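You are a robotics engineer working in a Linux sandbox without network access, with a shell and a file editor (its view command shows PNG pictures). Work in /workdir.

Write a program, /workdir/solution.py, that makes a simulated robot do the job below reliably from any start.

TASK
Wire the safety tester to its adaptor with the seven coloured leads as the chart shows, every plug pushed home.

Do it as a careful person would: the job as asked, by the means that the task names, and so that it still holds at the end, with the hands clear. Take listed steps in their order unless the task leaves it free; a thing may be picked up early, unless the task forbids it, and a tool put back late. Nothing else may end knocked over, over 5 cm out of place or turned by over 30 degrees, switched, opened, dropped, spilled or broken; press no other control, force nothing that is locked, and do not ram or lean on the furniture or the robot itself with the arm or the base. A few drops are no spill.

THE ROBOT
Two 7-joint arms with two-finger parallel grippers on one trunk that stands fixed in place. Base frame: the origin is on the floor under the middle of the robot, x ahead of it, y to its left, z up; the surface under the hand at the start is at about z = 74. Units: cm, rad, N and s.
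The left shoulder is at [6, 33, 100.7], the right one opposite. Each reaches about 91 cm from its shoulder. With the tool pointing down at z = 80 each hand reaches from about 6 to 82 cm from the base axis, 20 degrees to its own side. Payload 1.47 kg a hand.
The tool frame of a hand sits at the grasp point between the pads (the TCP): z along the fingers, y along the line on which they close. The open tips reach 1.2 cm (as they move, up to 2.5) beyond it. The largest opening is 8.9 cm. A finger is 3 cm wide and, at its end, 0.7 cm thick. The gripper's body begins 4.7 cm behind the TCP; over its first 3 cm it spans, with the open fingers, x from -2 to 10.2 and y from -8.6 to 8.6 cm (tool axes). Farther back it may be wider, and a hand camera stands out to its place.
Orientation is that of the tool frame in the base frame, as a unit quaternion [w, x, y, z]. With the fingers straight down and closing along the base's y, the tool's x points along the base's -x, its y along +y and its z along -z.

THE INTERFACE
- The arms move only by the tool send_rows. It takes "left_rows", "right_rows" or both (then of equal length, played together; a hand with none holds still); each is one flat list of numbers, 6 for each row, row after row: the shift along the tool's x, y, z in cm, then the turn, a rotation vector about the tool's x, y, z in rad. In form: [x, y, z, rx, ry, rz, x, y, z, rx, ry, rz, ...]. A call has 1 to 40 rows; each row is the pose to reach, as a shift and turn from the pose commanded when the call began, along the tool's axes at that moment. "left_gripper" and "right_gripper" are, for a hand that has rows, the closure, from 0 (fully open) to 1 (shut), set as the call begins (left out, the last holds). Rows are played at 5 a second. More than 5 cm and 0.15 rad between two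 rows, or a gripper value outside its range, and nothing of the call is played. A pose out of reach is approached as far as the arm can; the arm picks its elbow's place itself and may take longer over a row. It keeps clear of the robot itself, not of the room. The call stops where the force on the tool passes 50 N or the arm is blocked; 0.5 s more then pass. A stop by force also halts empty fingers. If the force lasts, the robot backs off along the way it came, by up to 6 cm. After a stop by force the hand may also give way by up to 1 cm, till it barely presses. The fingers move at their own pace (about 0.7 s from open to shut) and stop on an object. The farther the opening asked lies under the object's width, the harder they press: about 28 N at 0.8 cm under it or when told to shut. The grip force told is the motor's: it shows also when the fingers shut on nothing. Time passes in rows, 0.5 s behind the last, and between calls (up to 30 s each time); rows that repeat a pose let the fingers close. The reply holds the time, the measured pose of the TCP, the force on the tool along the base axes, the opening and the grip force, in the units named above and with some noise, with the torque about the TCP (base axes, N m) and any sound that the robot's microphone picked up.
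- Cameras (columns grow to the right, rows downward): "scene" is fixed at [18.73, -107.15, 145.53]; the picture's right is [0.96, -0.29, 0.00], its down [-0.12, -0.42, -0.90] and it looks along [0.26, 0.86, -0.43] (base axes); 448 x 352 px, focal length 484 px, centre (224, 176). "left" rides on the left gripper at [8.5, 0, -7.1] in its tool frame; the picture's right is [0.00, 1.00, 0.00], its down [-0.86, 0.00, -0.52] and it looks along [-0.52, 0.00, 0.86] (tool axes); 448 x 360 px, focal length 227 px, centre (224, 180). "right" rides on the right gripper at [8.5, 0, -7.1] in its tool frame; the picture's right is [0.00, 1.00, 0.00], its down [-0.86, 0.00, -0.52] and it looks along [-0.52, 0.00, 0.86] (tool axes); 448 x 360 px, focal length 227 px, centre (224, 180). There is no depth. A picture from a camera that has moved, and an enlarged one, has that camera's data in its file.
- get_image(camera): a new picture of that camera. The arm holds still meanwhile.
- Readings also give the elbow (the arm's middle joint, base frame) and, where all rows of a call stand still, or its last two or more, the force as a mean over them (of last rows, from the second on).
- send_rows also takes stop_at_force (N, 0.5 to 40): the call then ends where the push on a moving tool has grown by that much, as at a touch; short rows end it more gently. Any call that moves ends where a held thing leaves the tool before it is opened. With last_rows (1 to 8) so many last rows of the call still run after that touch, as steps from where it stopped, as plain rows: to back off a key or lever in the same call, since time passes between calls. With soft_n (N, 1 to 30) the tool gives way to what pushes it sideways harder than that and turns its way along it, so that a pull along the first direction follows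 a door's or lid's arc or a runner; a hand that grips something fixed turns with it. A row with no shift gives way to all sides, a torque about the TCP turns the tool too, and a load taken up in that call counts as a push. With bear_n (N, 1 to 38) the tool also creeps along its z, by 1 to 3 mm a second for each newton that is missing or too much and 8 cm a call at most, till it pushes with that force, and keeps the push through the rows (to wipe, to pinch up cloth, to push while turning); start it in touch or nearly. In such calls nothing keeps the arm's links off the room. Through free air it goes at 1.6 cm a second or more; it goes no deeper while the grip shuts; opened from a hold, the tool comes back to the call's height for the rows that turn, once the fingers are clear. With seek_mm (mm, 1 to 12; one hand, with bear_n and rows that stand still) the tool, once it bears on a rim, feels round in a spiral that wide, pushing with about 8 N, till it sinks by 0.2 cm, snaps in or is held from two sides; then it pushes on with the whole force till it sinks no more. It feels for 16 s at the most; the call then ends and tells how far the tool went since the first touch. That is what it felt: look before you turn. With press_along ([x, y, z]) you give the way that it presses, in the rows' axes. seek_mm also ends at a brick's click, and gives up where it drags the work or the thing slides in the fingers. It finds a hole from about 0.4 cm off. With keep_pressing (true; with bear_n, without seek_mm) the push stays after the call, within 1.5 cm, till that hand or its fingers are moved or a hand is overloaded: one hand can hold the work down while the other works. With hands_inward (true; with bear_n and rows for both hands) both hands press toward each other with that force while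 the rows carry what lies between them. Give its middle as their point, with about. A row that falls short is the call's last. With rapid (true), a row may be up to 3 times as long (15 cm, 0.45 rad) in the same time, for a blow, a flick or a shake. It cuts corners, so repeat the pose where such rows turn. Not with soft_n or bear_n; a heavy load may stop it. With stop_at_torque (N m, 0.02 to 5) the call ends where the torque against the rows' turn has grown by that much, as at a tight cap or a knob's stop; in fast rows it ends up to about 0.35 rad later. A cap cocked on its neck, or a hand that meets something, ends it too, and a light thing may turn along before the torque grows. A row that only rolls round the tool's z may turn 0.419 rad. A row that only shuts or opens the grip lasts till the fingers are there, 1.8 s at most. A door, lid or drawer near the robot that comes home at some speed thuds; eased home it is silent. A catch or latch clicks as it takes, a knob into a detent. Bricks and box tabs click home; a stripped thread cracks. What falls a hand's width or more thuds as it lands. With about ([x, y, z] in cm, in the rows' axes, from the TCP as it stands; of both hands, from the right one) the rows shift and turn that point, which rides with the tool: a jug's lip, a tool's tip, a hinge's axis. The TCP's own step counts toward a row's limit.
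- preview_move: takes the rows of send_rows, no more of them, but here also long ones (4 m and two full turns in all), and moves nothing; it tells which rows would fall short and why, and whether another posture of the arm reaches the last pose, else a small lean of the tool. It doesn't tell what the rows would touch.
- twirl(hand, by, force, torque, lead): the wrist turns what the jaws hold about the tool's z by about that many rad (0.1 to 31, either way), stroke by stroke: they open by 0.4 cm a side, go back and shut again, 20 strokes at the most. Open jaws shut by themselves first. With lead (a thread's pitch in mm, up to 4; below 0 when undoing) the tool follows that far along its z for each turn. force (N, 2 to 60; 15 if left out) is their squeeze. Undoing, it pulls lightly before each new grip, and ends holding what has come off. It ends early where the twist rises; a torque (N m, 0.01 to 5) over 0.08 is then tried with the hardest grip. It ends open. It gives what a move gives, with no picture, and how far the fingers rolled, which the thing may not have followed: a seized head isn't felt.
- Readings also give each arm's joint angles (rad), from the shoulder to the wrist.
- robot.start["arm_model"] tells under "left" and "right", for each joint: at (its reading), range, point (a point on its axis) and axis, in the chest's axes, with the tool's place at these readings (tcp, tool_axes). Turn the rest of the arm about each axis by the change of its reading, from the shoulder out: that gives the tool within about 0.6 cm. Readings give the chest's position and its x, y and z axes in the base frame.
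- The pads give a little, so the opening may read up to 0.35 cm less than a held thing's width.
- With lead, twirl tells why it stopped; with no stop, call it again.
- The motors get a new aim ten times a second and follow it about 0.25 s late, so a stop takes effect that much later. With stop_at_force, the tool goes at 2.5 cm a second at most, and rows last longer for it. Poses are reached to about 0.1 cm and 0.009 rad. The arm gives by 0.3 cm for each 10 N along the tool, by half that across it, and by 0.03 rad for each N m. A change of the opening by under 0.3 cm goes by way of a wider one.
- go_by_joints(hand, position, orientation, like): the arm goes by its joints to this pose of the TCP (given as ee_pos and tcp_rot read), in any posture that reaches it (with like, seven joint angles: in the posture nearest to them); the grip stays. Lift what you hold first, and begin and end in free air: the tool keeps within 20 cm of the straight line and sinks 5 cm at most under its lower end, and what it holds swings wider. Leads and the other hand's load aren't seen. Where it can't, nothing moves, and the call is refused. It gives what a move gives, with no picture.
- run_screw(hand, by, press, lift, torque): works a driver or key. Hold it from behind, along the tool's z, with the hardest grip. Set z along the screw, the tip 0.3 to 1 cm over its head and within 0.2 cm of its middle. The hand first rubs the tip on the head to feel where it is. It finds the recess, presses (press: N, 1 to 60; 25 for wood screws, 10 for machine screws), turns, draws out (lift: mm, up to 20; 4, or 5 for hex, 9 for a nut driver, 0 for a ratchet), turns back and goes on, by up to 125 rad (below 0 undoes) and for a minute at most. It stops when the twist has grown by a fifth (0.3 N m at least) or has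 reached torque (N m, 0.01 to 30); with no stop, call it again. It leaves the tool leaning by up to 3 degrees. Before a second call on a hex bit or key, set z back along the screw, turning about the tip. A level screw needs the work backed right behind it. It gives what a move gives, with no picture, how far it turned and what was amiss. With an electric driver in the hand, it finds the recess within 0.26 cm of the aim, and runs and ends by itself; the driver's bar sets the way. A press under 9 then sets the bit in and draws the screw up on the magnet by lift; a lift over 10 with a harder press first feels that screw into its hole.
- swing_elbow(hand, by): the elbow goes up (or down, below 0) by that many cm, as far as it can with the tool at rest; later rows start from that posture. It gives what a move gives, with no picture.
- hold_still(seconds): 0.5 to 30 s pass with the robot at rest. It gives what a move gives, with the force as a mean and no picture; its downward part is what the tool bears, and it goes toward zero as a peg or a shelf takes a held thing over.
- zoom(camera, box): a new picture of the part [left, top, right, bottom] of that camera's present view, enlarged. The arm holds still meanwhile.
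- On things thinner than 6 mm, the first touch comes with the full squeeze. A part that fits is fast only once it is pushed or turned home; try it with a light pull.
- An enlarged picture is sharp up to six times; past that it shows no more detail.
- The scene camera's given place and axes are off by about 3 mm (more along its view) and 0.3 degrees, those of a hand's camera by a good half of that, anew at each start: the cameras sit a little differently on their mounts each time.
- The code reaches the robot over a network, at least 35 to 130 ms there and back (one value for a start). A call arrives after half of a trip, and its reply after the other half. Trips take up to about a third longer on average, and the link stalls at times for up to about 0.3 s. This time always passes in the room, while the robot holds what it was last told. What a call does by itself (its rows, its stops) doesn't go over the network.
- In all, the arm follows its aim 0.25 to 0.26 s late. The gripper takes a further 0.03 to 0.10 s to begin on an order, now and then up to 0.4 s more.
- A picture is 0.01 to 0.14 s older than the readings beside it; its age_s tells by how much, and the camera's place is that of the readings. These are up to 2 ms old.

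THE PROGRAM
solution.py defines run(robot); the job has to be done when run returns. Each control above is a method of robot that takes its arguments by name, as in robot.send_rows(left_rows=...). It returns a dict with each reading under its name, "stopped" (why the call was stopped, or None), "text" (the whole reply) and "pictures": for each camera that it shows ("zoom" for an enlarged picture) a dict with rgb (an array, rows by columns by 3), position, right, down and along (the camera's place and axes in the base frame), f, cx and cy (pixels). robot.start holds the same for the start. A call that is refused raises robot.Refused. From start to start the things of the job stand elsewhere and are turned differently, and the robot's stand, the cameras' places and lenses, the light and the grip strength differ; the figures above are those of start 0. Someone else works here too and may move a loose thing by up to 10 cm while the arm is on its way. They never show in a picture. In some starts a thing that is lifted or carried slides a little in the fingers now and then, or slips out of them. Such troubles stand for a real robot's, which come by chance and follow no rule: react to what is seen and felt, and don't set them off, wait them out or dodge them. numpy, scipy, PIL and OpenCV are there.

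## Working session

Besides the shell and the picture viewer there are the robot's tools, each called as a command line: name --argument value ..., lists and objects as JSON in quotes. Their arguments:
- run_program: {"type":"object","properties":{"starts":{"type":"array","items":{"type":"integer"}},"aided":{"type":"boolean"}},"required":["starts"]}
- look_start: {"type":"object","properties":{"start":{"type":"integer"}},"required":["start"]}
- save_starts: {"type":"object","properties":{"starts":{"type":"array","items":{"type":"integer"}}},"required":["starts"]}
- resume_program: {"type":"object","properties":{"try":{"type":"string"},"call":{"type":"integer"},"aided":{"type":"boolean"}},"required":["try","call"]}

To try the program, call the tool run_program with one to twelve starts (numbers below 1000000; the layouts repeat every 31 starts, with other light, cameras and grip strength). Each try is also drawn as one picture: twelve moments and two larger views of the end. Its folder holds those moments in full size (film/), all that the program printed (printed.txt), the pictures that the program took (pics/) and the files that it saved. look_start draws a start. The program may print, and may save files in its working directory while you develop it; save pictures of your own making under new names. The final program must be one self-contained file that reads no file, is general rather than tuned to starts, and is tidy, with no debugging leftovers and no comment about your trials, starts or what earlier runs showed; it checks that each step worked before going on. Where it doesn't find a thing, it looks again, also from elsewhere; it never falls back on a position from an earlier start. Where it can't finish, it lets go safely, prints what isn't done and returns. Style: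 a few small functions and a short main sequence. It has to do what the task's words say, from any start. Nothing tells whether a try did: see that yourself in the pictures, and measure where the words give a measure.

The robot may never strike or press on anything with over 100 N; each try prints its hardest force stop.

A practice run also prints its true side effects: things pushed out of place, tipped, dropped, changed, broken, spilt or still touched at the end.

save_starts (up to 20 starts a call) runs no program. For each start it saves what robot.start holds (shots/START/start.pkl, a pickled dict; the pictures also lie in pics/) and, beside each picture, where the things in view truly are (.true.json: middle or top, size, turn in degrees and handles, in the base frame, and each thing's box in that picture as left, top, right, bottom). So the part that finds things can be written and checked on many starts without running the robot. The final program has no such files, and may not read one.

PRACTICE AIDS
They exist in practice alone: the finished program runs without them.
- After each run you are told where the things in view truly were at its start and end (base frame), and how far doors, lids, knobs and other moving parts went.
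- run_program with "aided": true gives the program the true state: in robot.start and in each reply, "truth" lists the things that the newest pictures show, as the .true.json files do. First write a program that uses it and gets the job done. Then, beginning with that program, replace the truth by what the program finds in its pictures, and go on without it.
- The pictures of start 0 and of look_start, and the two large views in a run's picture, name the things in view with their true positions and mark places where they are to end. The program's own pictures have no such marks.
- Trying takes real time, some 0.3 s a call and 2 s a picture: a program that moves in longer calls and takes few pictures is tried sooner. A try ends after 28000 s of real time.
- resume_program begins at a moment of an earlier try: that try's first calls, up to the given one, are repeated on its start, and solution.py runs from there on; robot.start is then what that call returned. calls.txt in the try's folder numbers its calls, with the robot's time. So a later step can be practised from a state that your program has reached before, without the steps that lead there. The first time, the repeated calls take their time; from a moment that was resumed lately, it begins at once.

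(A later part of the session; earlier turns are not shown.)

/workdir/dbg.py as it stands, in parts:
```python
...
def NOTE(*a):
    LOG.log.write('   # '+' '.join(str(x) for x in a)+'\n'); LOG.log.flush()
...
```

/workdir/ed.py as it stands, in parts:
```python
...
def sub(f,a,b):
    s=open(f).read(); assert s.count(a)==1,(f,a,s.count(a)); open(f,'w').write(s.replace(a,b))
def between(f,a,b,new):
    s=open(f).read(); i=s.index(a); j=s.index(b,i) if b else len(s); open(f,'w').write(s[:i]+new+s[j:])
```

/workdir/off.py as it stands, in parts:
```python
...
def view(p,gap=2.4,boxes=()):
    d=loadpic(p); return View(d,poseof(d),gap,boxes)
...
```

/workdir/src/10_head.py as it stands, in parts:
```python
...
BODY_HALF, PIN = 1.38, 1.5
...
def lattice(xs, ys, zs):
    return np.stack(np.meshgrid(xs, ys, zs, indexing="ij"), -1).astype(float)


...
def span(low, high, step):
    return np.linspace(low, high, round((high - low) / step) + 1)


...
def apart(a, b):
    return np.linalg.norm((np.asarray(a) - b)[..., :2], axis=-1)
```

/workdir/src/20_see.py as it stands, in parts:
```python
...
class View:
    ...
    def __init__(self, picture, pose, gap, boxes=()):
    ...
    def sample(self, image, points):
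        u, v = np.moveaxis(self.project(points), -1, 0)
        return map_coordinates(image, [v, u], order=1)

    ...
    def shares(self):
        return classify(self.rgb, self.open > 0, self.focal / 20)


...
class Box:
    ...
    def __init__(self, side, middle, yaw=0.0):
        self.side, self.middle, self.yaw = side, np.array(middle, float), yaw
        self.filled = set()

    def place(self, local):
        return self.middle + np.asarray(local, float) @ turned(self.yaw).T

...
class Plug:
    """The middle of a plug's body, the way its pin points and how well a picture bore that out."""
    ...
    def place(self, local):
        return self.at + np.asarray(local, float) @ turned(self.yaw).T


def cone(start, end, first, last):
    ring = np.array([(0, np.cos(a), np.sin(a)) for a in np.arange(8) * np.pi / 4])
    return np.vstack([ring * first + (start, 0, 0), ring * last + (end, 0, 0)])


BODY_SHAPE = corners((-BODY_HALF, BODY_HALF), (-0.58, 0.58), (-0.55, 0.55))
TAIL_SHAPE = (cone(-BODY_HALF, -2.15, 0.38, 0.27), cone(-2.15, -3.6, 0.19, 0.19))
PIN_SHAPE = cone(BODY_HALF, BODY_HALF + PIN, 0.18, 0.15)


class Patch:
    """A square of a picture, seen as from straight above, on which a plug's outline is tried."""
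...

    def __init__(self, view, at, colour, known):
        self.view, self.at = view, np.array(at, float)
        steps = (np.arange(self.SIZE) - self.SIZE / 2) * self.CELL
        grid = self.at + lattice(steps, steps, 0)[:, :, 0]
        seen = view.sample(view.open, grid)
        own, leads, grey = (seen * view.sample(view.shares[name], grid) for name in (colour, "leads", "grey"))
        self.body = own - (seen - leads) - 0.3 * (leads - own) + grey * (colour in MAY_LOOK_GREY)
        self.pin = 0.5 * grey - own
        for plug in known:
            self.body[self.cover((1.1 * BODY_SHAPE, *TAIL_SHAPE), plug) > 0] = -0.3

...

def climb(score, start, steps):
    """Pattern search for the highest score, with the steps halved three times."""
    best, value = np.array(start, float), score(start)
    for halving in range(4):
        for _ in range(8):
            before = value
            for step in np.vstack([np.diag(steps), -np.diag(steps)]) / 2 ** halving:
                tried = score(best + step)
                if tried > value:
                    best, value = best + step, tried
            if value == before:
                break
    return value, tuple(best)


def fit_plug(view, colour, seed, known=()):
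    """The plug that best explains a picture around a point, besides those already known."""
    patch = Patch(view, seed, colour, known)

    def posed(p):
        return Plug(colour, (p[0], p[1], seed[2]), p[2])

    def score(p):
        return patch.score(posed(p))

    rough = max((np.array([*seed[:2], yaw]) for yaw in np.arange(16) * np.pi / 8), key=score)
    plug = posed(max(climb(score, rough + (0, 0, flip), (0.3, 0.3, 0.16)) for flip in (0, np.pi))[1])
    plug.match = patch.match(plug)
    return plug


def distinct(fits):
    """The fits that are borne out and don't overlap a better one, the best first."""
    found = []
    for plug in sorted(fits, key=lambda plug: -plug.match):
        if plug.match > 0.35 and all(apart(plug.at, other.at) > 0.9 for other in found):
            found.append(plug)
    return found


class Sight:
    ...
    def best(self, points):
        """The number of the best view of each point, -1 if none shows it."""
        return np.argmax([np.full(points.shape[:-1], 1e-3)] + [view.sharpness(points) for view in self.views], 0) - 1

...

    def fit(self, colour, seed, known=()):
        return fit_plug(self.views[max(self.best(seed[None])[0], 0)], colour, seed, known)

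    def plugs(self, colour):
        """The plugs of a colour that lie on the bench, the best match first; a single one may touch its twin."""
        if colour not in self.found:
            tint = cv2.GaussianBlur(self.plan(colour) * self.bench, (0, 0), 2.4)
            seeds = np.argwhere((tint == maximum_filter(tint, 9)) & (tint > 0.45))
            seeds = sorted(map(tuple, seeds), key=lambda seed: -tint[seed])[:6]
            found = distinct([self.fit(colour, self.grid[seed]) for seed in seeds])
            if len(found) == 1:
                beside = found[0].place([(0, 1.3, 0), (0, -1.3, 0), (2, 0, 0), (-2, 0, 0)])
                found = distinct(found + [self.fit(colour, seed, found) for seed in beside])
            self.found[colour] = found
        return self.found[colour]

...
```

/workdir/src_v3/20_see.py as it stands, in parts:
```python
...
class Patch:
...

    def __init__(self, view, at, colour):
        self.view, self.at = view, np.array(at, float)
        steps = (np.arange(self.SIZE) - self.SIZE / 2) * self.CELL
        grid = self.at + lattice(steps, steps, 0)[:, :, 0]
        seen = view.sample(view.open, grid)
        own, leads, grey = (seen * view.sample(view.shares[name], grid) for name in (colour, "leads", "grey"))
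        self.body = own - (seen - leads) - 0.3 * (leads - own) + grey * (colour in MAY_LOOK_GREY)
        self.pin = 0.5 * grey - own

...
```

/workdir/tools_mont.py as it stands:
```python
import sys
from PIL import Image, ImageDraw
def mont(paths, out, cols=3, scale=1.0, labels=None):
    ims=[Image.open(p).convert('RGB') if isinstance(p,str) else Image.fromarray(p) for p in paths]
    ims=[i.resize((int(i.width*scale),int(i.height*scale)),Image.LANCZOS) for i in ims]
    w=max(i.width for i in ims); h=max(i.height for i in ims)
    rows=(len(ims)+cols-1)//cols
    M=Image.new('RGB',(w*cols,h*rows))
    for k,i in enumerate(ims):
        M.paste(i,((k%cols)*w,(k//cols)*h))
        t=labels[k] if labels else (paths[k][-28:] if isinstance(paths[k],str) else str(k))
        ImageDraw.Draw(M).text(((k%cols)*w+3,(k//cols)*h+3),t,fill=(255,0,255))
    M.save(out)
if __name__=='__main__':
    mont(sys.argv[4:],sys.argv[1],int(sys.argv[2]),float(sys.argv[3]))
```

```bash
cd /workdir && cat src/50_job.py; cat dbg.py; cat build.sh; cat t12.py; cat ed.py
```

```text
# ---------------------------------------------------------------- the job

SURVEY_ZOOMS = ([15, 25, 240, 206], [208, 25, 433, 206])
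HOVER_ZOOM, GRIP_ZOOM, SOCKET_ZOOM = [112, 60, 336, 240], [149, 170, 299, 290], [140, 105, 308, 240]

# Where the hands watch the bench from: how far before the panels, how far to each side, at what lean.
VIEWPOINTS = ((29, 21, 0.2), (26, 32, 0.25), (27, 19, -0.05))
MAX_STEPS, MAX_SWINGS, PATIENCE = 80, 6, 9


def locate_boxes(arms):
    """Spots both boxes from afar, then measures each with the camera of the hand on its side."""
    for x, spread, lean in ((44, 15, 0.45), (38, 20, 0.5), (50, 16, 0.55)):
        arms.move_both({hand: [pose_at((x, SIDE[hand] * spread, CLEAR_Z + 3), 0, lean)] for hand in HANDS}, WORK_GAP)
        boxes = spot_boxes([arms.look(hand, [0, 0, 448, 360]) for hand in HANDS])
        for hand in HANDS if boxes else ():
            arms.approach(hand, pose_at(boxes[hand].middle + (-16, 0, 11.5), 0, 0.65))
            boxes[hand] = measure_box(arms.look(hand, SOCKET_ZOOM), boxes[hand])
        if boxes and all(boxes.values()):
            return boxes
    return None


class Wiring:
    """The state of the job and the steps that advance it."""

    def __init__(self, arms, boxes):
        self.arms, self.boxes = arms, boxes
        self.middle = (boxes["left"].middle + boxes["right"].middle) / 2
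        self.order, self.away = [], {}
        self.swings, self.stalls, self.setbacks, self.tangled = Counter(), Counter(), [], set()

    def open_sides(self, colour):
        return [side for side in SIDE if colour not in self.boxes[side].filled]

    def missing(self):
        return [(colour, side) for colour in CHART for side in self.open_sides(colour)]

    def failures(self, plug):
        """How often a plug wasn't got from where it lies; the count starts over so that all ways recur."""
        return sum(old.colour == plug.colour and apart(old.at, plug.at) < 2 for old in self.setbacks) % 4

    # Looking

    def survey(self, back, spread, lean):
        arms, (x, y, _) = self.arms, self.middle
        watch = {hand: eased(hand, pose_at((x - back, y + SIDE[hand] * spread, BENCH_Z + 36), 0, lean)) for hand in HANDS}
        arms.move_both({hand: [arms.raised(hand), watch[hand]] for hand in HANDS}, WORK_GAP)
        arms.mend_posture(watch)
        views = [arms.look(hand, zoom, self.boxes.values()) for hand in HANDS for zoom in SURVEY_ZOOMS]
        return Sight(views, (x - 46, y - 60), (x + 16, y + 56))

    def loose(self, sight, colour):
        plugs = [plug for plug in sight.plugs(colour) if self.failures(plug) < 3]
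        return plugs[:len(self.open_sides(colour))]

    def inspect(self, hand, pose, zoom):
        return Sight([self.arms.look(hand, zoom, self.boxes.values())], pose[:2] - 12, pose[:2] + 12, close=True)

    def hover(self, hand, pose):
        """Looks at the bench from just above a grip."""
        self.arms.approach(hand, at_height(pose, CLEAR_Z), at_height(pose, HOVER_Z), gap=WORK_GAP)
        return self.inspect(hand, pose, HOVER_ZOOM)

    # Choosing

    def wired(self):
        return [colour for colour in CHART if not self.open_sides(colour)]

    def queue(self):
        return list(filter(self.open_sides, self.order))

    def ahead_of(self, colour):
        return self.queue()[:self.queue().index(colour)]

    def errands(self, sight, colour, plugs, away=0):
        """Allots a lead's loose plugs to the boxes, the one farther left to the tester."""
        ends = dict(zip(self.open_sides(colour), sorted(plugs, key=lambda plug: -plug.at[1])))
        pair = {side: ends.get(side) or self.boxes[side].plug(colour) for side in SIDE}
        earlier = self.wired() + self.ahead_of(colour)
        return [Errand(sight, self.boxes, plug, side, pair[OTHER[side]], earlier, away) for side, plug in ends.items()]

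    def clearing_errand(self, sight):
        """The outermost plug that has to be swung aside for a lead that goes in before its own, if any."""
        for colour in self.queue()[::-1]:
            away = self.away[colour]
            errands = self.errands(sight, colour, self.loose(sight, colour), away)[::away]
            rooms = [clearance(self.boxes, self.ahead_of(colour), errand.plug.at) for errand in errands]
            if min(rooms, default=np.inf) < TOO_NEAR and self.swings[colour] < MAX_SWINGS:
                self.swings[colour] += 1
                return errands[0] if rooms[0] < TOO_NEAR + OUTER else errands[-1]
        return None

    def wiring_errand(self, sight):
        """The next lead's plug to move now. If one isn't seen from anywhere, its cable's end stands in."""
        colour = self.queue()[0]
        sides = self.open_sides(colour)
        self.stalls[colour] += 1
        for viewpoint in VIEWPOINTS[1:]:
            if len(self.loose(sight, colour)) < len(sides):
                sight = self.survey(*viewpoint)
        plugs = self.loose(sight, colour)
        if len(plugs) < len(sides):
            plugs.append(sight.far_end(colour, plugs[0].at if plugs else self.boxes[OTHER[sides[0]]].socket(colour)))
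            NOTE('far end', colour, plugs[-1] and (plugs[-1].at, plugs[-1].yaw))
        return max(self.errands(sight, colour, filter(None, plugs)), default=None,
                   key=lambda errand: ((errand.plug.match > 0) == self.stalls[colour] % 2, errand.ready, apart(errand.plug.at, errand.socket)))

    # Handling

    def step(self):
        """Moves one plug: out of an earlier lead's way, home if it can go there, else to a better place."""
        sight = self.survey(*VIEWPOINTS[0])
        plugs = [plug for colour in CHART for plug in self.loose(sight, colour)]
        NOTE('loose', ' '.join('%s(%.0f,%.0f %.1f m%.1f)' % (p.colour[:3], *p.at[:2], p.yaw, p.match) for p in plugs))
        if not self.order:
            self.order, self.away = wiring_order(self.boxes, plugs)
            NOTE('order', self.order, self.away)
        self.order.sort(key=lambda colour: self.stalls[colour] // PATIENCE)
        self.tangled |= {plug.colour for plug in plugs if clearance(self.boxes, self.wired(), plug.at) < 1}
        errand = self.clearing_errand(sight) or self.wiring_errand(sight)
        if errand and not self.fetch(errand):
            self.setbacks.append(errand.plug)

    def fetch(self, errand):
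        """Takes a plug and delivers it, or draws it out if it can't be gripped; true if it was taken."""
        NOTE('advance', errand.colour, errand.side, errand.plug.at, '%.2f' % errand.plug.yaw, 'ready', errand.ready, errand.grip(), errand.takers, 'stalls', self.stalls[errand.colour], 'fails', self.failures(errand.plug), 'for', self.queue()[0], 'tangled', errand.colour in self.tangled)
        if not errand.plug.match or self.failures(errand.plug) > 1:
            return self.draw_out(errand)
        if not errand.grip():
            return self.draw_out(errand, short=not self.failures(errand.plug))
        hand, flip = errand.grip()
        close = self.hover(hand, eased(hand, grip_on(errand.plug, flip)))
        plug = min(close.plugs(errand.colour), key=lambda seen: apart(seen.at, errand.plug.at), default=None)
        if plug is None or apart(plug.at, errand.plug.at) > 2.5 or abs(wrap(plug.yaw - errand.plug.yaw)) > 0.5:
            NOTE('moved', plug and (plug.at, plug.yaw))
            return False
        NOTE('close', plug.at, '%.2f m%.2f clutter %.3f' % (plug.yaw, plug.match, clutter(close, plug.colour, grip_on(plug))), 'covered', covered(close, plug), 'crowded', crowded(plug, [seen for colour in CHART for seen in close.plugs(colour)]))
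        if covered(close, plug) or crowded(plug, [seen for colour in CHART for seen in close.plugs(colour)]):
            return self.draw_out(errand)
        grip = eased(hand, grip_on(plug, flip))
        if not self.take(hand, grip, flip, plug.colour):
            self.arms.let_go(hand)
            return False
        if errand.direct(hand, flip) and self.plug_in(hand, errand.colour, errand.side):
            return True
        return self.lay_down(hand, errand.resting_pose(hand, flip), grip, flip)

    def take(self, hand, grip, flip, colour):
        """Grips a plug, checks its width and colour and slides it back from under anything on its pin."""
        if not within(self.arms.close_on(hand, grip), BODY_WIDTH, BODY_DIAGONAL):
            return False
        close, ahead = self.inspect(hand, grip, GRIP_ZOOM), np.cos(flip)
        top = [shifted(grip, ahead * (GRIP_BACK + along), up=PLUG_Z + 0.55 - PICK_Z)[:3] for along in span(-1, 1, 0.1)]
        tints = (colour, "grey") if colour in MAY_LOOK_GREY else (colour,)
        self.arms.wary = colour in self.tangled
        NOTE('held own %.2f' % sum(close.share(tint, np.array(top)).mean() for tint in tints))
        return (sum(close.share(tint, np.array(top)).mean() for tint in tints) > 0.4
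                and self.arms.move(hand, shifted(grip, -2 * ahead, up=0.6), shifted(grip, -3 * ahead, up=3), step=2))

    def carry(self, hand, goal, height, run_in=0.0):
        """Takes what a hand holds over to a pose, above the other plugs and well in front of the boxes."""
        here, lane = self.arms.goal[hand], self.middle[0] - 10
        over = [eased(hand, pose_at((min(pose[0], lane), pose[1], height), pose[3]))
                for pose in (here, shifted(goal, -run_in))]
        return self.arms.approach(hand, at_height(here, height - 4), *over, shifted(goal, up=1.5), goal, step=3.2)

    def lay_down(self, hand, pose, origin, flip):
        """Lays the held plug at a pose, trailing its cable; if that won't let it get there, back where it was."""
        arms, run_in = self.arms, 4 * np.cos(flip)
        laid = pose is not None and arms.holds(hand) and self.carry(hand, shifted(pose, up=0.2), HOVER_Z, run_in)
        if not laid and arms.holds(hand):
            self.carry(hand, shifted(origin, up=0.2), HOVER_Z, run_in)
        NOTE('lay_down', pose, 'gap %.2f' % arms.gap(hand), laid)
        arms.let_go(hand)
        return laid

    def plug_in(self, hand, colour, side):
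        """Feels the held plug into its socket and pushes until it snaps; else backs off with it."""
        arms, box = self.arms, self.boxes[side]
        seat = grip_on(box.plug(colour))
        ready = shifted(seat, -PIN - 0.8, up=0.1)
        if not self.carry(hand, ready, CLEAR_Z) or arms.gap(hand) < BODY_WIDTH[0]:
            NOTE('lost on the way gap %.2f' % arms.gap(hand), arms.reading[f"{hand}_force"])
            return False
        arms.trim(hand, ready)
        if not arms.insert(hand, seat):
            arms.look(hand, [168, 215, 280, 305])  # DEV
            arms.move(hand, shifted(ready, -1), step=1.5)
            return False
        NOTE('seated', (arms.pose(hand) - seat)[:4])
        box.middle[1] += 0.7 * np.clip(arms.pose(hand)[1] - seat[1], -0.2, 0.2)
        box.filled.add(colour)
        self.stalls[colour] -= self.stalls[colour] % PATIENCE
        arms.let_go(hand, RELEASE_GAP)
        return True

    def draw_out(self, errand, short=False):
        """Pulls a plug that can't be gripped into the open by a free stretch of its cable."""
        pinches = errand.pinches(wish=4 + 3 * (len(self.setbacks) // 3 % 4))[:8]
        places = errand.tow_places(short)
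        tows = ((pinch, errand.tow(places, *pinch)) for pinch in pinches)
        pinch, path = next((tow for tow in tows if tow[1]), (None, None))
        NOTE('draw_out', errand.colour, len(pinches), pinch, path and path[-1])
        if path is None:
            return
        arms, (hand, pose, _, _) = self.arms, pinch
        pose = pinch_near(self.hover(hand, pose), errand.colour, hand, pose, self.boxes)
        held = pose is not None and within(arms.close_on(hand, pose), CABLE_WIDTH)
        arms.wary = True
        if held:
            arms.approach(hand, *path, step=1.5)
        NOTE('towed', held, 'evidence %.2f' % (pose is not None), arms.pose(hand), arms.reading['stopped'])
        arms.let_go(hand)

    def press_all(self):
        """Takes hold of each plug that went in and presses it home; one that is gone counts as loose again."""
        arms = self.arms
        for box in self.boxes.values():
            for colour in sorted(box.filled, key=lambda colour: box.socket(colour)[1]):
                seat = grip_on(box.plug(colour))
                hand = takers(seat)[0]
                arms.approach(hand, arms.raised(hand), at_height(seat, CLEAR_Z), gap=RELEASE_GAP)
                gap = arms.close_on(hand, seat)
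                if gap < BODY_WIDTH[0]:
                    box.filled.remove(colour)
                elif arms.holds(hand):
                    arms.press(hand, seat, FIRM)
                NOTE('press', colour, box.side, 'gap %.2f' % gap, (arms.pose(hand) - seat)[:4])
                arms.let_go(hand, RELEASE_GAP)

    def complete(self):
        """Works until all plugs are in; goes over them then, and whenever one may have been pulled."""
        for _ in range(MAX_STEPS):
            if self.missing() and not self.arms.strained:
                self.step()
                continue
            self.arms.strained = False
            self.press_all()
            if not (self.missing() or self.arms.strained):
                return


def run(robot):
    arms, job = Arms(robot), None
    try:
        arms.mend_posture(REST)
        boxes = locate_boxes(arms)
        if boxes:
            job = Wiring(arms, boxes)
            job.complete()
    except robot.Refused as refusal:
        print("The robot refused a move:", refusal)
    arms.park()
    if job is None:
        print("Not done: the tester and the adaptor weren't found.")
    elif job.missing():
        print("Not plugged in:", ", ".join(f"{colour} at the {BOX_NAME[side]}" for colour, side in job.missing()))
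    else:
        print("All fourteen plugs are home.")


# ---- development logging
import json, time, pickle
np.set_printoptions(precision=2, suppress=True, linewidth=200)
class Logged:
    def __init__(s, r): s.r=r; s.start=r.start; s.Refused=r.Refused; s.n=0; s.t0=time.time(); s.log=open('log.txt','w'); s.last=r.start
    def __getattr__(s, name):
        def f(**k):
            t=time.time(); r=getattr(s.r,name)(**k); s.n+=1
            if 'left_ee_pos' in r: s.last=r
            if r.get('pictures'):
                json.dump({'truth':r.get('truth'),'hand':k.get('camera'),'gap':s.last.get(str(k.get('camera'))+'_finger_gap'),'why':WHY()},open('t%03d.json'%s.n,'w'))
                s.log.write('%03d %s %s %s\n'%(s.n,name,k,WHY()))
            else:
                hs=[h for h in HANDS if h+'_rows' in k or k.get('hand')==h] or HANDS
                ex=[l for l in r['text'].split('\n') if l and not l.startswith(('left_','right_','clock','chest','left joints','right joints','stops so far'))]
                s.log.write('%03d t%.1f r%.0f(%.1f) %s %s n%d %s %s %s\n'%(s.n,r.get('clock',0),time.time()-s.t0,time.time()-t,WHY(),name[:4],len(k.get(hs[0]+'_rows',[]))//6,
                    {a:b for a,b in k.items() if 'rows' not in a and 'gripper' not in a} or '',
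                    ' | '.join('%s %s y%.2f F%s g%.2f j %s'%(h[0],r[h+'_ee_pos'],2*np.arctan2(-r[h+'_tcp_rot'][1],r[h+'_tcp_rot'][2]),r[h+'_force'],r[h+'_finger_gap'],np.round(r[h+'_joint angles'],1)[[0,3,6]]) for h in hs if h+'_ee_pos' in r),ex or ''))
            s.log.flush()
            return r
        return f
def WHY():
    import traceback
    return '>'.join(f.name for f in traceback.extract_stack() if f.name not in ('f','WHY','send','move','move_both','<genexpr>','<listcomp>','<dictcomp>','<module>','run','look') and 'solution' in f.filename)[-40:]
_run=run
def NOTE(*a):
    LOG.log.write('   # '+' '.join(str(x) for x in a)+'\n'); LOG.log.flush()
def run(robot):
    global LOG
    LOG=Logged(robot); _run(LOG)
cd /workdir; cat src/[0-9]*.py dbg.py > solution.py; python3 -c "import solution"
from first_sights import *
ims=[];lab=[]
for r,k,col in [('015_start14',14,'green'),('015_start14',12,'green'),('015_start18',27,'red'),('015_start2',8,'yellow'),('015_start16',23,'green'),('015_start1',23,'green'),('015_start6',24,'blue'),('015_start8',24,'black'),('015_start2',49,'green'),('015_start18',28,'red'),('015_start16',20,'green'),('015_start8',9,'yellow')]:
    b,c,s,ss=sight_at(r,k); t=time.time(); P=s.plugs(col); dt=time.time()-t
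    print(r,k,[(p.at[:2].round(1),round(p.yaw,1),round(p.match,2)) for p in P],'%.2fs'%dt)
    at=P[0].at if P else np.array([60,5,74.6]); v=s.views[max(s.best(at[None])[0],0)]; im=cv2.resize(v.rgb.astype(np.uint8),None,fx=3,fy=3)
    for p in P: draw(v,im,p,3)
    u=(v.project(at)*3).astype(int); im=np.pad(im,((200,200),(200,200),(0,0)))[u[1]+50:u[1]+350,u[0]+50:u[0]+350]; ims.append(im); lab.append('%s %d'%(r[9:],k))
mont(ims,'tmp/a.png',6,.9,lab)
H,S,M,P,J='src/10_head.py','src/20_see.py','src/30_move.py','src/40_plan.py','src/50_job.py'
def sub(f,a,b):
    s=open(f).read(); assert s.count(a)==1,(f,a,s.count(a)); open(f,'w').write(s.replace(a,b))
def between(f,a,b,new):
    s=open(f).read(); i=s.index(a); j=s.index(b,i) if b else len(s); open(f,'w').write(s[:i]+new+s[j:])
```

```bash
cd /workdir && cp -r src src_v4 && cat first_sights.py && python3 - <<'E'
from ed import *
sub(S,'''    def __init__(self, view, at, colour, known):
        self.view, self.at = view, np.array(at, float)
''','''    def __init__(self, view, at, colour):
        self.view, self.at, self.colour = view, np.array(at, float), colour
''')
between(S,'''        for plug in known:
            self.body[''','''def climb(''','''
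    def cover(self, parts, *plugs):
        mask = np.zeros((self.SIZE, self.SIZE), np.uint8)
        for points in (plug.place(part) for plug in plugs for part in parts):
            rays = points - self.view.origin
            flat = self.view.origin + rays * (self.at[2] - self.view.origin[2]) / rays[:, 2:] - self.at
            cells = (flat[:, 1::-1] / self.CELL + self.SIZE / 2) * 16
            cv2.fillConvexPoly(mask, cv2.convexHull(cells.astype(np.int32)), 1, shift=4)
        return mask

    def posed(self, places):
        return [Plug(self.colour, (x, y, self.at[2]), yaw) for x, y, yaw in np.reshape(places, (-1, 3))]

    def score(self, places):
        """How well plugs at these places, each as x, y and yaw, explain the picture together."""
        plugs = self.posed(places)
        body = self.cover((BODY_SHAPE, *TAIL_SHAPE), *plugs)
        return self.body[body > 0].sum() + self.pin[self.cover([PIN_SHAPE], *plugs) > body].sum()

    def rated(self, places):
        """Plugs whose match is near 1 where the body is filled with the colour and the surroundings are not."""
        plugs = self.posed(places)
        near = cv2.dilate(self.cover([BODY_SHAPE], *plugs), np.ones((7, 7)))
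        for plug in plugs:
            body = self.cover([BODY_SHAPE], plug)
            core, far = cv2.erode(body, np.ones((3, 3))), cv2.dilate(body, np.ones((21, 21)))
            plug.match = self.body[core > 0].mean() - np.maximum(self.body[far > near], 0).mean()
        return plugs

    def fit(self):
        """The plug that best explains the middle of the square."""
        rough = max((np.array([*self.at[:2], yaw]) for yaw in np.arange(16) * np.pi / 8), key=self.score)
        return self.rated(max(climb(self.score, rough + (0, 0, flip), FIT_STEPS) for flip in (0, np.pi))[1])[0]

    def fit_twins(self, plug):
        """Two plugs in touch if they explain much more than a fitted one does, else that one."""
        starts = [np.array([*plug.place((0, aside, 0))[:2], plug.yaw,
                            *plug.place((along, aside + side, 0))[:2], plug.yaw + turn])
                  for aside in (-0.6, 0, 0.6) for side in (-1.6, -1.2, 1.2, 1.6) for along in span(-3, 3, 1)
                  for turn in (-0.6, 0, 0.6)]
        rough = climb(self.score, max(starts, key=self.score), FIT_STEPS * 2)[1]
        value, places = max(climb(self.score, rough + np.array([0, 0, first, 0, 0, last]), FIT_STEPS * 2)
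                            for first in (0, np.pi) for last in (0, np.pi))
        NOTE('twins %.2f' % (value / self.score([*plug.at[:2], plug.yaw])))
        return self.rated(places) if value > 1.45 * self.score([*plug.at[:2], plug.yaw]) else [plug]


''')
between(S,'def fit_plug(','def distinct(','')
sub(S,'PIN_SHAPE = cone(BODY_HALF, BODY_HALF + PIN, 0.18, 0.15)\n','PIN_SHAPE = cone(BODY_HALF, BODY_HALF + PIN, 0.18, 0.15)\nFIT_STEPS = (0.3, 0.3, 0.16)\n')
between(S,'    def fit(self, colour, seed, known=()):','    def plugs(self','''    def patch(self, colour, at):
        return Patch(self.views[max(self.best(at[None])[0], 0)], at, colour)

''')
between(S,'            found = distinct([self.fit(','            self.found[colour] = found','''            found = distinct([self.patch(colour, self.grid[seed]).fit() for seed in seeds])
            if len(found) == 1:
                found = distinct(self.patch(colour, found[0].at).fit_twins(found[0])) or found
''')
E
sh build.sh; sed -i 's/^from first_sights import \*/from first_sights import *\nimport solution; solution.NOTE=print/' t12.py; python3 t12.py
```

```text
"""Caches first-survey sights of runs for offline planning tests."""
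import sys,pickle
from maps import *
def sight_at(r,k=0):
    d='runs/'+r; b=getboxes(d); c=(b['left'].middle+b['right'].middle)/2; S=surveys(d)
    return b,c,Sight([view(p,2.4,b.values()) for p,_ in S[k]],(c[0]-46,c[1]-60),(c[0]+16,c[1]+56)),S[k]
R14=['014_start%d'%k for k in (0,3,4,7,9,13,16,18,21,25)]
if __name__=='__main__':
  for r in R14:
    b,c,s,_=sight_at(r); P=[p for col in CHART for p in s.plugs(col)[:2]]
    print(r,len(P),'covered',[(p.colour,p.at[:2].round()) for p in P if covered(s,p)],'crowded',[p.colour for p in P if crowded(p,P)],'nogrip',[p.colour for p in P if not ways_to(grip_on(p),b)])
  # twins 1.55
015_start14 14 [(array([48.7, 23.6]), np.float64(1.2), np.float32(0.94)), (array([49.4, 22. ]), np.float64(0.9), np.float32(0.86))] 0.51s
015_start14 12 [(array([49.6, 25.4]), np.float64(1.2), np.float32(0.81)), (array([49.1, 22.2]), np.float64(-1.8), np.float32(0.8))] 0.35s
  # twins 2.01
015_start18 27 [(array([ 52.3, -20.5]), np.float64(-1.0), np.float32(0.87)), (array([ 50.7, -20.9]), np.float64(-1.4), np.float32(0.86))] 0.51s
  # twins 1.81
015_start2 8 [(array([ 50.4, -26.9]), np.float64(-1.1), np.float32(0.9)), (array([ 51.5, -24.7]), np.float64(1.4), np.float32(0.83))] 0.56s
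  # twins 1.48
015_start16 23 [(array([ 40.9, -16.3]), np.float64(1.6), np.float32(0.73)), (array([ 42.5, -16.1]), np.float64(1.2), np.float32(0.37))] 0.47s
015_start1 23 [(array([ 40.9, -10.9]), np.float64(0.9), np.float32(0.95)), (array([46. ,  7.2]), np.float64(1.7), np.float32(0.84))] 0.31s
  # twins 0.90
015_start6 24 [(array([ 39.5, -12.6]), np.float64(0.4), np.float32(0.81))] 0.90s
  # twins 0.98
015_start8 24 [(array([39.3, -1.8]), np.float64(-0.3), np.float32(0.86))] 1.03s
015_start2 49 [] 0.32s
  # twins 1.99
015_start18 28 [(array([ 52.3, -20.5]), np.float64(-1.0), np.float32(0.87)), (array([ 50.7, -20.9]), np.float64(-1.4), np.float32(0.86))] 0.52s
015_start16 20 [(array([41.9, -5.3]), np.float64(0.3), np.float32(0.8)), (array([45.4, -5.8]), np.float64(0.0), np.float32(0.77))] 0.51s
  # twins 1.06
015_start8 9 [(array([ 52.5, -17.9]), np.float64(-1.0), np.float32(0.85))] 0.69s
```

View /workdir/tmp/a.png

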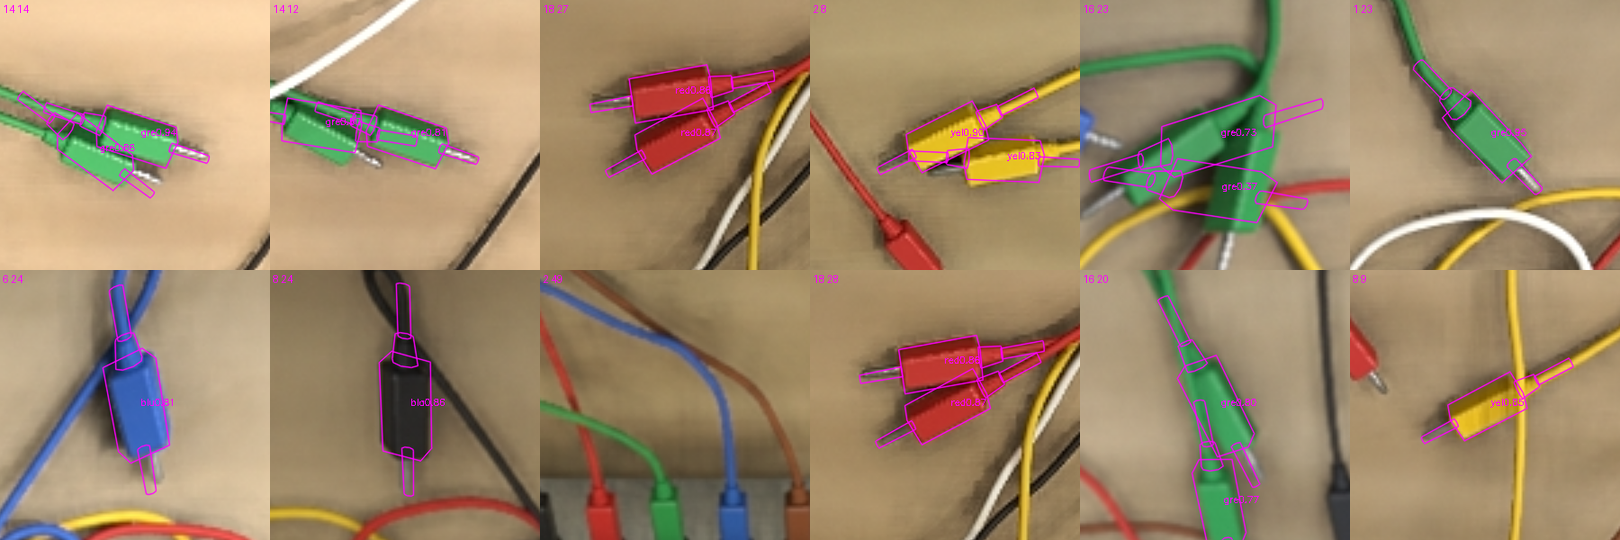

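```bash
cd /workdir && python3 - <<'E'
from ed import *
between(S,'    def fit_twins(self, plug):','def climb(','''    def fit_twins(self, plug):
        """Two plugs in touch if they explain much more than a fitted one does, else that one."""
        tries = []
        for model in self.posed([(*self.at[:2], yaw) for yaw in np.arange(32) * np.pi / 16]):
            scores = sum(cv2.filter2D(worth, -1, self.cover(parts, model).astype(np.float32))
                         for worth, parts in ((self.body, (BODY_SHAPE, *TAIL_SHAPE)), (self.pin, [PIN_SHAPE])))
            tries += [(scores[i, j], *self.grid[i, j, :2], model.yaw) for i, j in np.argwhere(scores == maximum_filter(scores, 9))]
        tries = np.array(sorted(tries)[-60:])
        covers = np.array([self.cover((BODY_SHAPE, *TAIL_SHAPE), one).ravel() for one in self.posed(tries[:, 1:])], np.float32)
        together = tries[:, :1] + tries[:, 0] - covers * np.maximum(self.body, 0).ravel() @ covers.T
        pair = tries[list(np.unravel_index(together.argmax(), together.shape)), 1:]
        value, places = climb(self.score, pair.ravel(), FIT_STEPS * 2)
        NOTE('twins %.2f' % (value / self.score([*plug.at[:2], plug.yaw])))
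        return self.rated(places) if value > 1.45 * self.score([*plug.at[:2], plug.yaw]) else [plug]


''')
sub(S,'''        grid = self.at + lattice(steps, steps, 0)[:, :, 0]
        seen = view.sample(view.open, grid)
        own, leads, grey = (seen * view.sample(view.shares[name], grid) for name in (colour, "leads", "grey"))
''','''        self.grid = self.at + lattice(steps, steps, 0)[:, :, 0]
        seen = view.sample(view.open, self.grid)
        own, leads, grey = (seen * view.sample(view.shares[name], self.grid) for name in (colour, "leads", "grey"))
''')
sub(S,"            if len(found) == 1:\n","            if found and all(apart(plug.at, found[0].at) < 4 for plug in found):\n")
E
sh build.sh; python3 t12.py
```

```text
  # twins 1.70
015_start14 14 [(array([48.7, 23.5]), np.float64(1.2), np.float32(0.92)), (array([49.4, 22.1]), np.float64(1.2), np.float32(0.83))] 0.65s
  # twins 1.93
015_start14 12 [(array([49.3, 22.2]), np.float64(1.0), np.float32(0.92)), (array([49.6, 25.4]), np.float64(1.2), np.float32(0.89))] 0.62s
  # twins 2.01
015_start18 27 [(array([ 52.3, -20.5]), np.float64(-1.0), np.float32(0.88)), (array([ 50.6, -20.8]), np.float64(-1.4), np.float32(0.85))] 0.57s
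  # twins 2.07
015_start2 8 [(array([ 50.4, -26.8]), np.float64(-1.1), np.float32(0.9)), (array([ 51.6, -24.8]), np.float64(-1.4), np.float32(0.87))] 0.61s
  # twins 1.99
015_start16 23 [(array([ 41.1, -17.7]), np.float64(-1.1), np.float32(0.89)), (array([ 42.3, -15.5]), np.float64(-0.1), np.float32(0.88))] 0.52s
015_start1 23 [(array([ 40.9, -10.9]), np.float64(0.9), np.float32(0.95)), (array([46. ,  7.2]), np.float64(1.7), np.float32(0.84))] 0.32s
  # twins 0.99
015_start6 24 [(array([ 39.5, -12.6]), np.float64(0.4), np.float32(0.81))] 0.55s
  # twins 1.07
015_start8 24 [(array([39.3, -1.8]), np.float64(-0.3), np.float32(0.86))] 0.58s
015_start2 49 [] 0.33s
  # twins 1.99
015_start18 28 [(array([ 52.3, -20.5]), np.float64(-1.0), np.float32(0.88)), (array([ 50.7, -20.9]), np.float64(-1.4), np.float32(0.86))] 0.58s
  # twins 1.78
015_start16 20 [(array([41.9, -5.2]), np.float64(0.3), np.float32(0.86)), (array([45.6, -5.8]), np.float64(0.0), np.float32(0.83))] 0.62s
  # twins 1.04
015_start8 9 [(array([ 52.5, -17.9]), np.float64(-1.0), np.float32(0.85))] 0.50s
```

View /workdir/tmp/a.png

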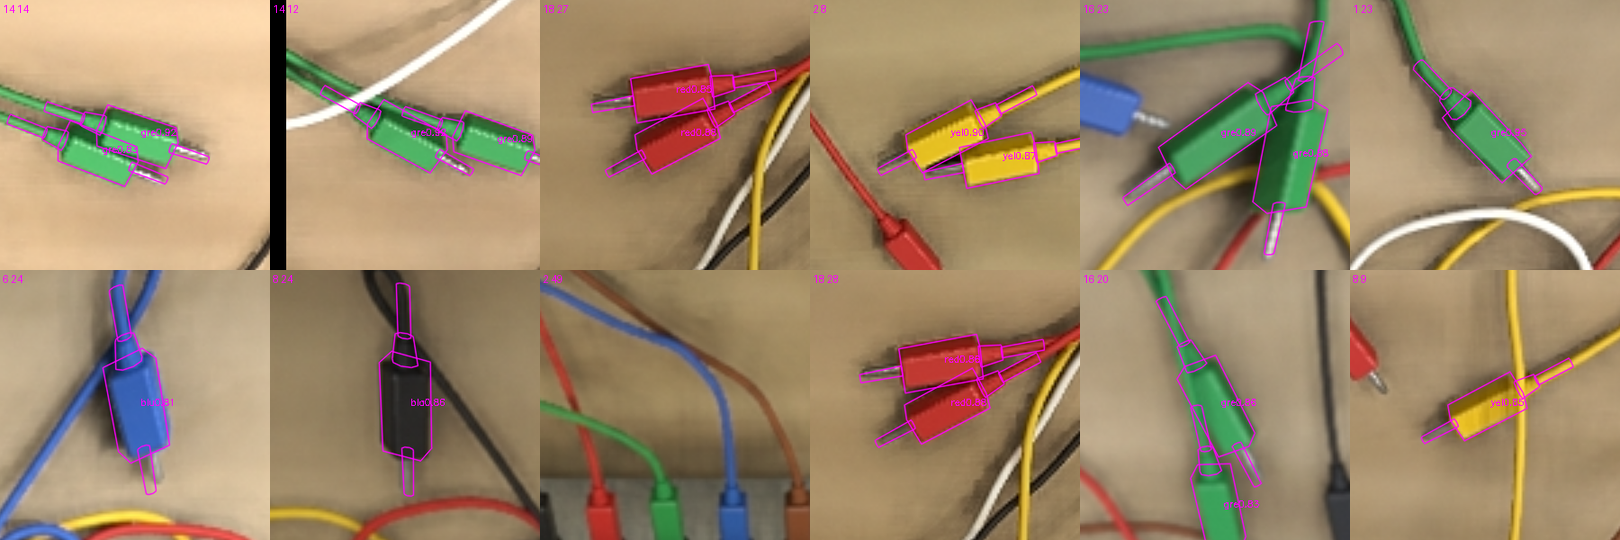

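```bash
cd /workdir && timeout 500 python3 fake.py runs/014_start13 1.2 6 | tail -5; cat maps.py | head -40; cat brief.py; cat odd.sh
```

```text
Not plugged in: brown at the tester, brown at the adaptor, blue at the tester, blue at the adaptor, green at the tester, green at the adaptor, red at the tester, red at the adaptor, black at the tester, black at the adaptor, yellow at the tester, yellow at the adaptor, white at the tester, white at the adaptor
"""python3 maps.py RUN first last | RUN a,b,c : top-down composites of each step's first survey -> tmp/a.png"""
import sys,re
from off import *
from tools_mont import mont
def surveys(d):
    sh=[(p,m) for p,m in shots(d) if 'survey' in m['why'] and '_errand' not in m['why']]
    return [sh[i:i+4] for i in range(0,len(sh)-3,4)]
def getboxes(d):
    sh=[s for s in shots(d) if 'locate_boxes' in s[1]['why']][-4:]
    b=spot_boxes([view(p) for p,_ in sh[:2]]); return {h:measure_box(view(sh[2+i][0]),b[h]) for i,h in enumerate(HANDS)}
def topdown(ss,c,cell=.2,W=43,z=74.6):
    vs=[view(p) for p,_ in ss]; g=lattice(np.arange(c[0]+6,c[0]-33,-cell),np.arange(c[1]+W,c[1]-W,-cell),z)[:,:,0]
    best=Sight(vs,(0,0),(1,1)).best(g); im=np.zeros(g.shape,np.uint8)
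    for i,v in enumerate(vs):
        for k in range(3): im[best==i,k]=v.sample(v.rgb[...,k],g[best==i])
    return im
if __name__=='__main__':
    d='runs/'+sys.argv[1]; b=getboxes(d); c=(b['left'].middle+b['right'].middle)/2; S=surveys(d)
    ks=list(range(int(sys.argv[2]),min(int(sys.argv[3]),len(S)))) if len(sys.argv)>3 else [int(k) for k in sys.argv[2].split(',')]
    cell=.2 if len(ks)>12 else .15
    mont([topdown(S[k],c,cell) for k in ks],'tmp/a.png',4 if len(ks)>12 else 3,1,['%d/%d'%(k,S[k][0][1]['n']) for k in ks]); print(len(S))
"""python3 brief.py RUN [first last]: one line a step"""
import sys,re
L=open('runs/'+sys.argv[1]+'/log.txt').read().split('\n'); steps=[]; n=0
def nums(s): return [float(x) for x in re.findall(r'-?\d+\.?\d*(?:e-?\d+)?',s)]
for l in L:
    if re.match(r'\d+ ',l):
        n=int(l.split()[0])
        if steps:
            if 'heard: pop' in l: steps[-1]+=' POP@%d'%n
            if 'thud' in l: steps[-1]+=' THUD@%d'%n
            if ' go_b ' in l: steps[-1]+=' MEND'
            if 'out of reach' in l: steps[-1]+=' REACH@%d'%n
            if 'left the tool' in l: steps[-1]+=' SLIP@%d'%n
            if 'changed by as much' in l: steps[-1]+=' touch@%d(%s)'%(n,l.split()[3].replace('>approach','').split('>')[-2])
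            if re.search(r"passed its limit|blocked",l): steps[-1]+=' STOP@%d(%s)'%(n,l.split()[3][-18:])
        continue
    w=l.split()
    if len(w)<2: continue
    k=w[1]
    if k=='loose': steps.append('%d/%d'%(len(steps),n))
    elif k=='advance':
        v=nums(l[l.index('['):]); f=w[w.index('for')+1]; g=re.search(r"\('(\w)\w+', ([\d.]+)\)",l)
        steps[-1]+=' %s>%s (%.0f,%.0f %.1f)%s'%(w[2][:3],w[3][0].upper(),v[0],v[1],v[3],' for '+f[:3] if f!=w[2] else '' if 'ready True' in l else ' nr')+(' '+g[1]+('f' if g[2]!='0' else '') if g else ' nohand')+(' T' if 'tangled True' in l else '')
    elif k=='close': steps[-1]+=(' COVERED' if 'covered True' in l else '')+(' CROWDED' if 'crowded True' in l else '')
    elif k=='moved': steps[-1]+=' moved'+('None' if 'None' in l else '')
    elif k=='close_on':
        v=nums(l)
        if not 1.1<v[0]<1.3: steps[-1]+=' g%.2f'%v[0]
    elif k=='held': steps[-1]+='' if float(w[3])>.4 else ' own%s'%w[3]
    elif k=='seek': v=nums(l); steps[-1]+='' if 'True' in l else ' noseek(%.1f,%.1f,%.1f)'%tuple(v[:3])
    elif k=='seated': steps[-1]+=' HOME'
    elif k=='lay_down': v=nums(l); steps[-1]+=' lay(None)' if 'None' in l else ' lay(%.0f,%.0f %.1f)'%(v[0],v[1],v[3])+('' if 'True' in l else 'FAILED')
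    elif k=='lost': steps[-1]+=' LOST g%s'%w[6]
    elif k=='draw_out': steps[-1]+=' draw[%s]'%w[3]+(' none' if 'None' in l else '')
    elif k=='towed': v=nums(l); steps[-1]+=(' tow(%.0f,%.0f)'%(v[1],v[2]) if w[2]=='True' else ' notow e%.1f'%v[0])
    elif k=='far': steps[-1]+=' FAR'+('None' if 'None' in l else '')
    elif k=='hooked': steps[-1]+=' HOOK'
    elif k=='press': steps[-1]+=' P' if 1<float(w[5])<1.35 else ' PRESS(%s %s %s)'%(w[2],w[3],w[5])
a,z=(int(sys.argv[2]),int(sys.argv[3])) if len(sys.argv)>2 else (0,99)
print('\n'.join(steps[a:z]))
# sh odd.sh 015 : only the steps that weren't routine
for d in $(ls -d runs/$1_* | sed 's/runs\///' | sort -t t -k3 -n); do case " $2 " in *" ${d##*start} "*) continue;; esac
python3 brief.py $d > tmp/b.txt; echo "== $d $(wc -l < tmp/b.txt) steps"
sed -E 's/( touch@[0-9]+\(press\))? P\b//g; s/ MEND//' tmp/b.txt | grep -vE '^[0-9]+/[0-9]+ [a-z]+>[LR] \([^)]*\)( for [a-z]+| nr)? [lr]f? (HOME|lay\([^)]*\))$' | cut -c1-200 | head -${3:-14}; done
```

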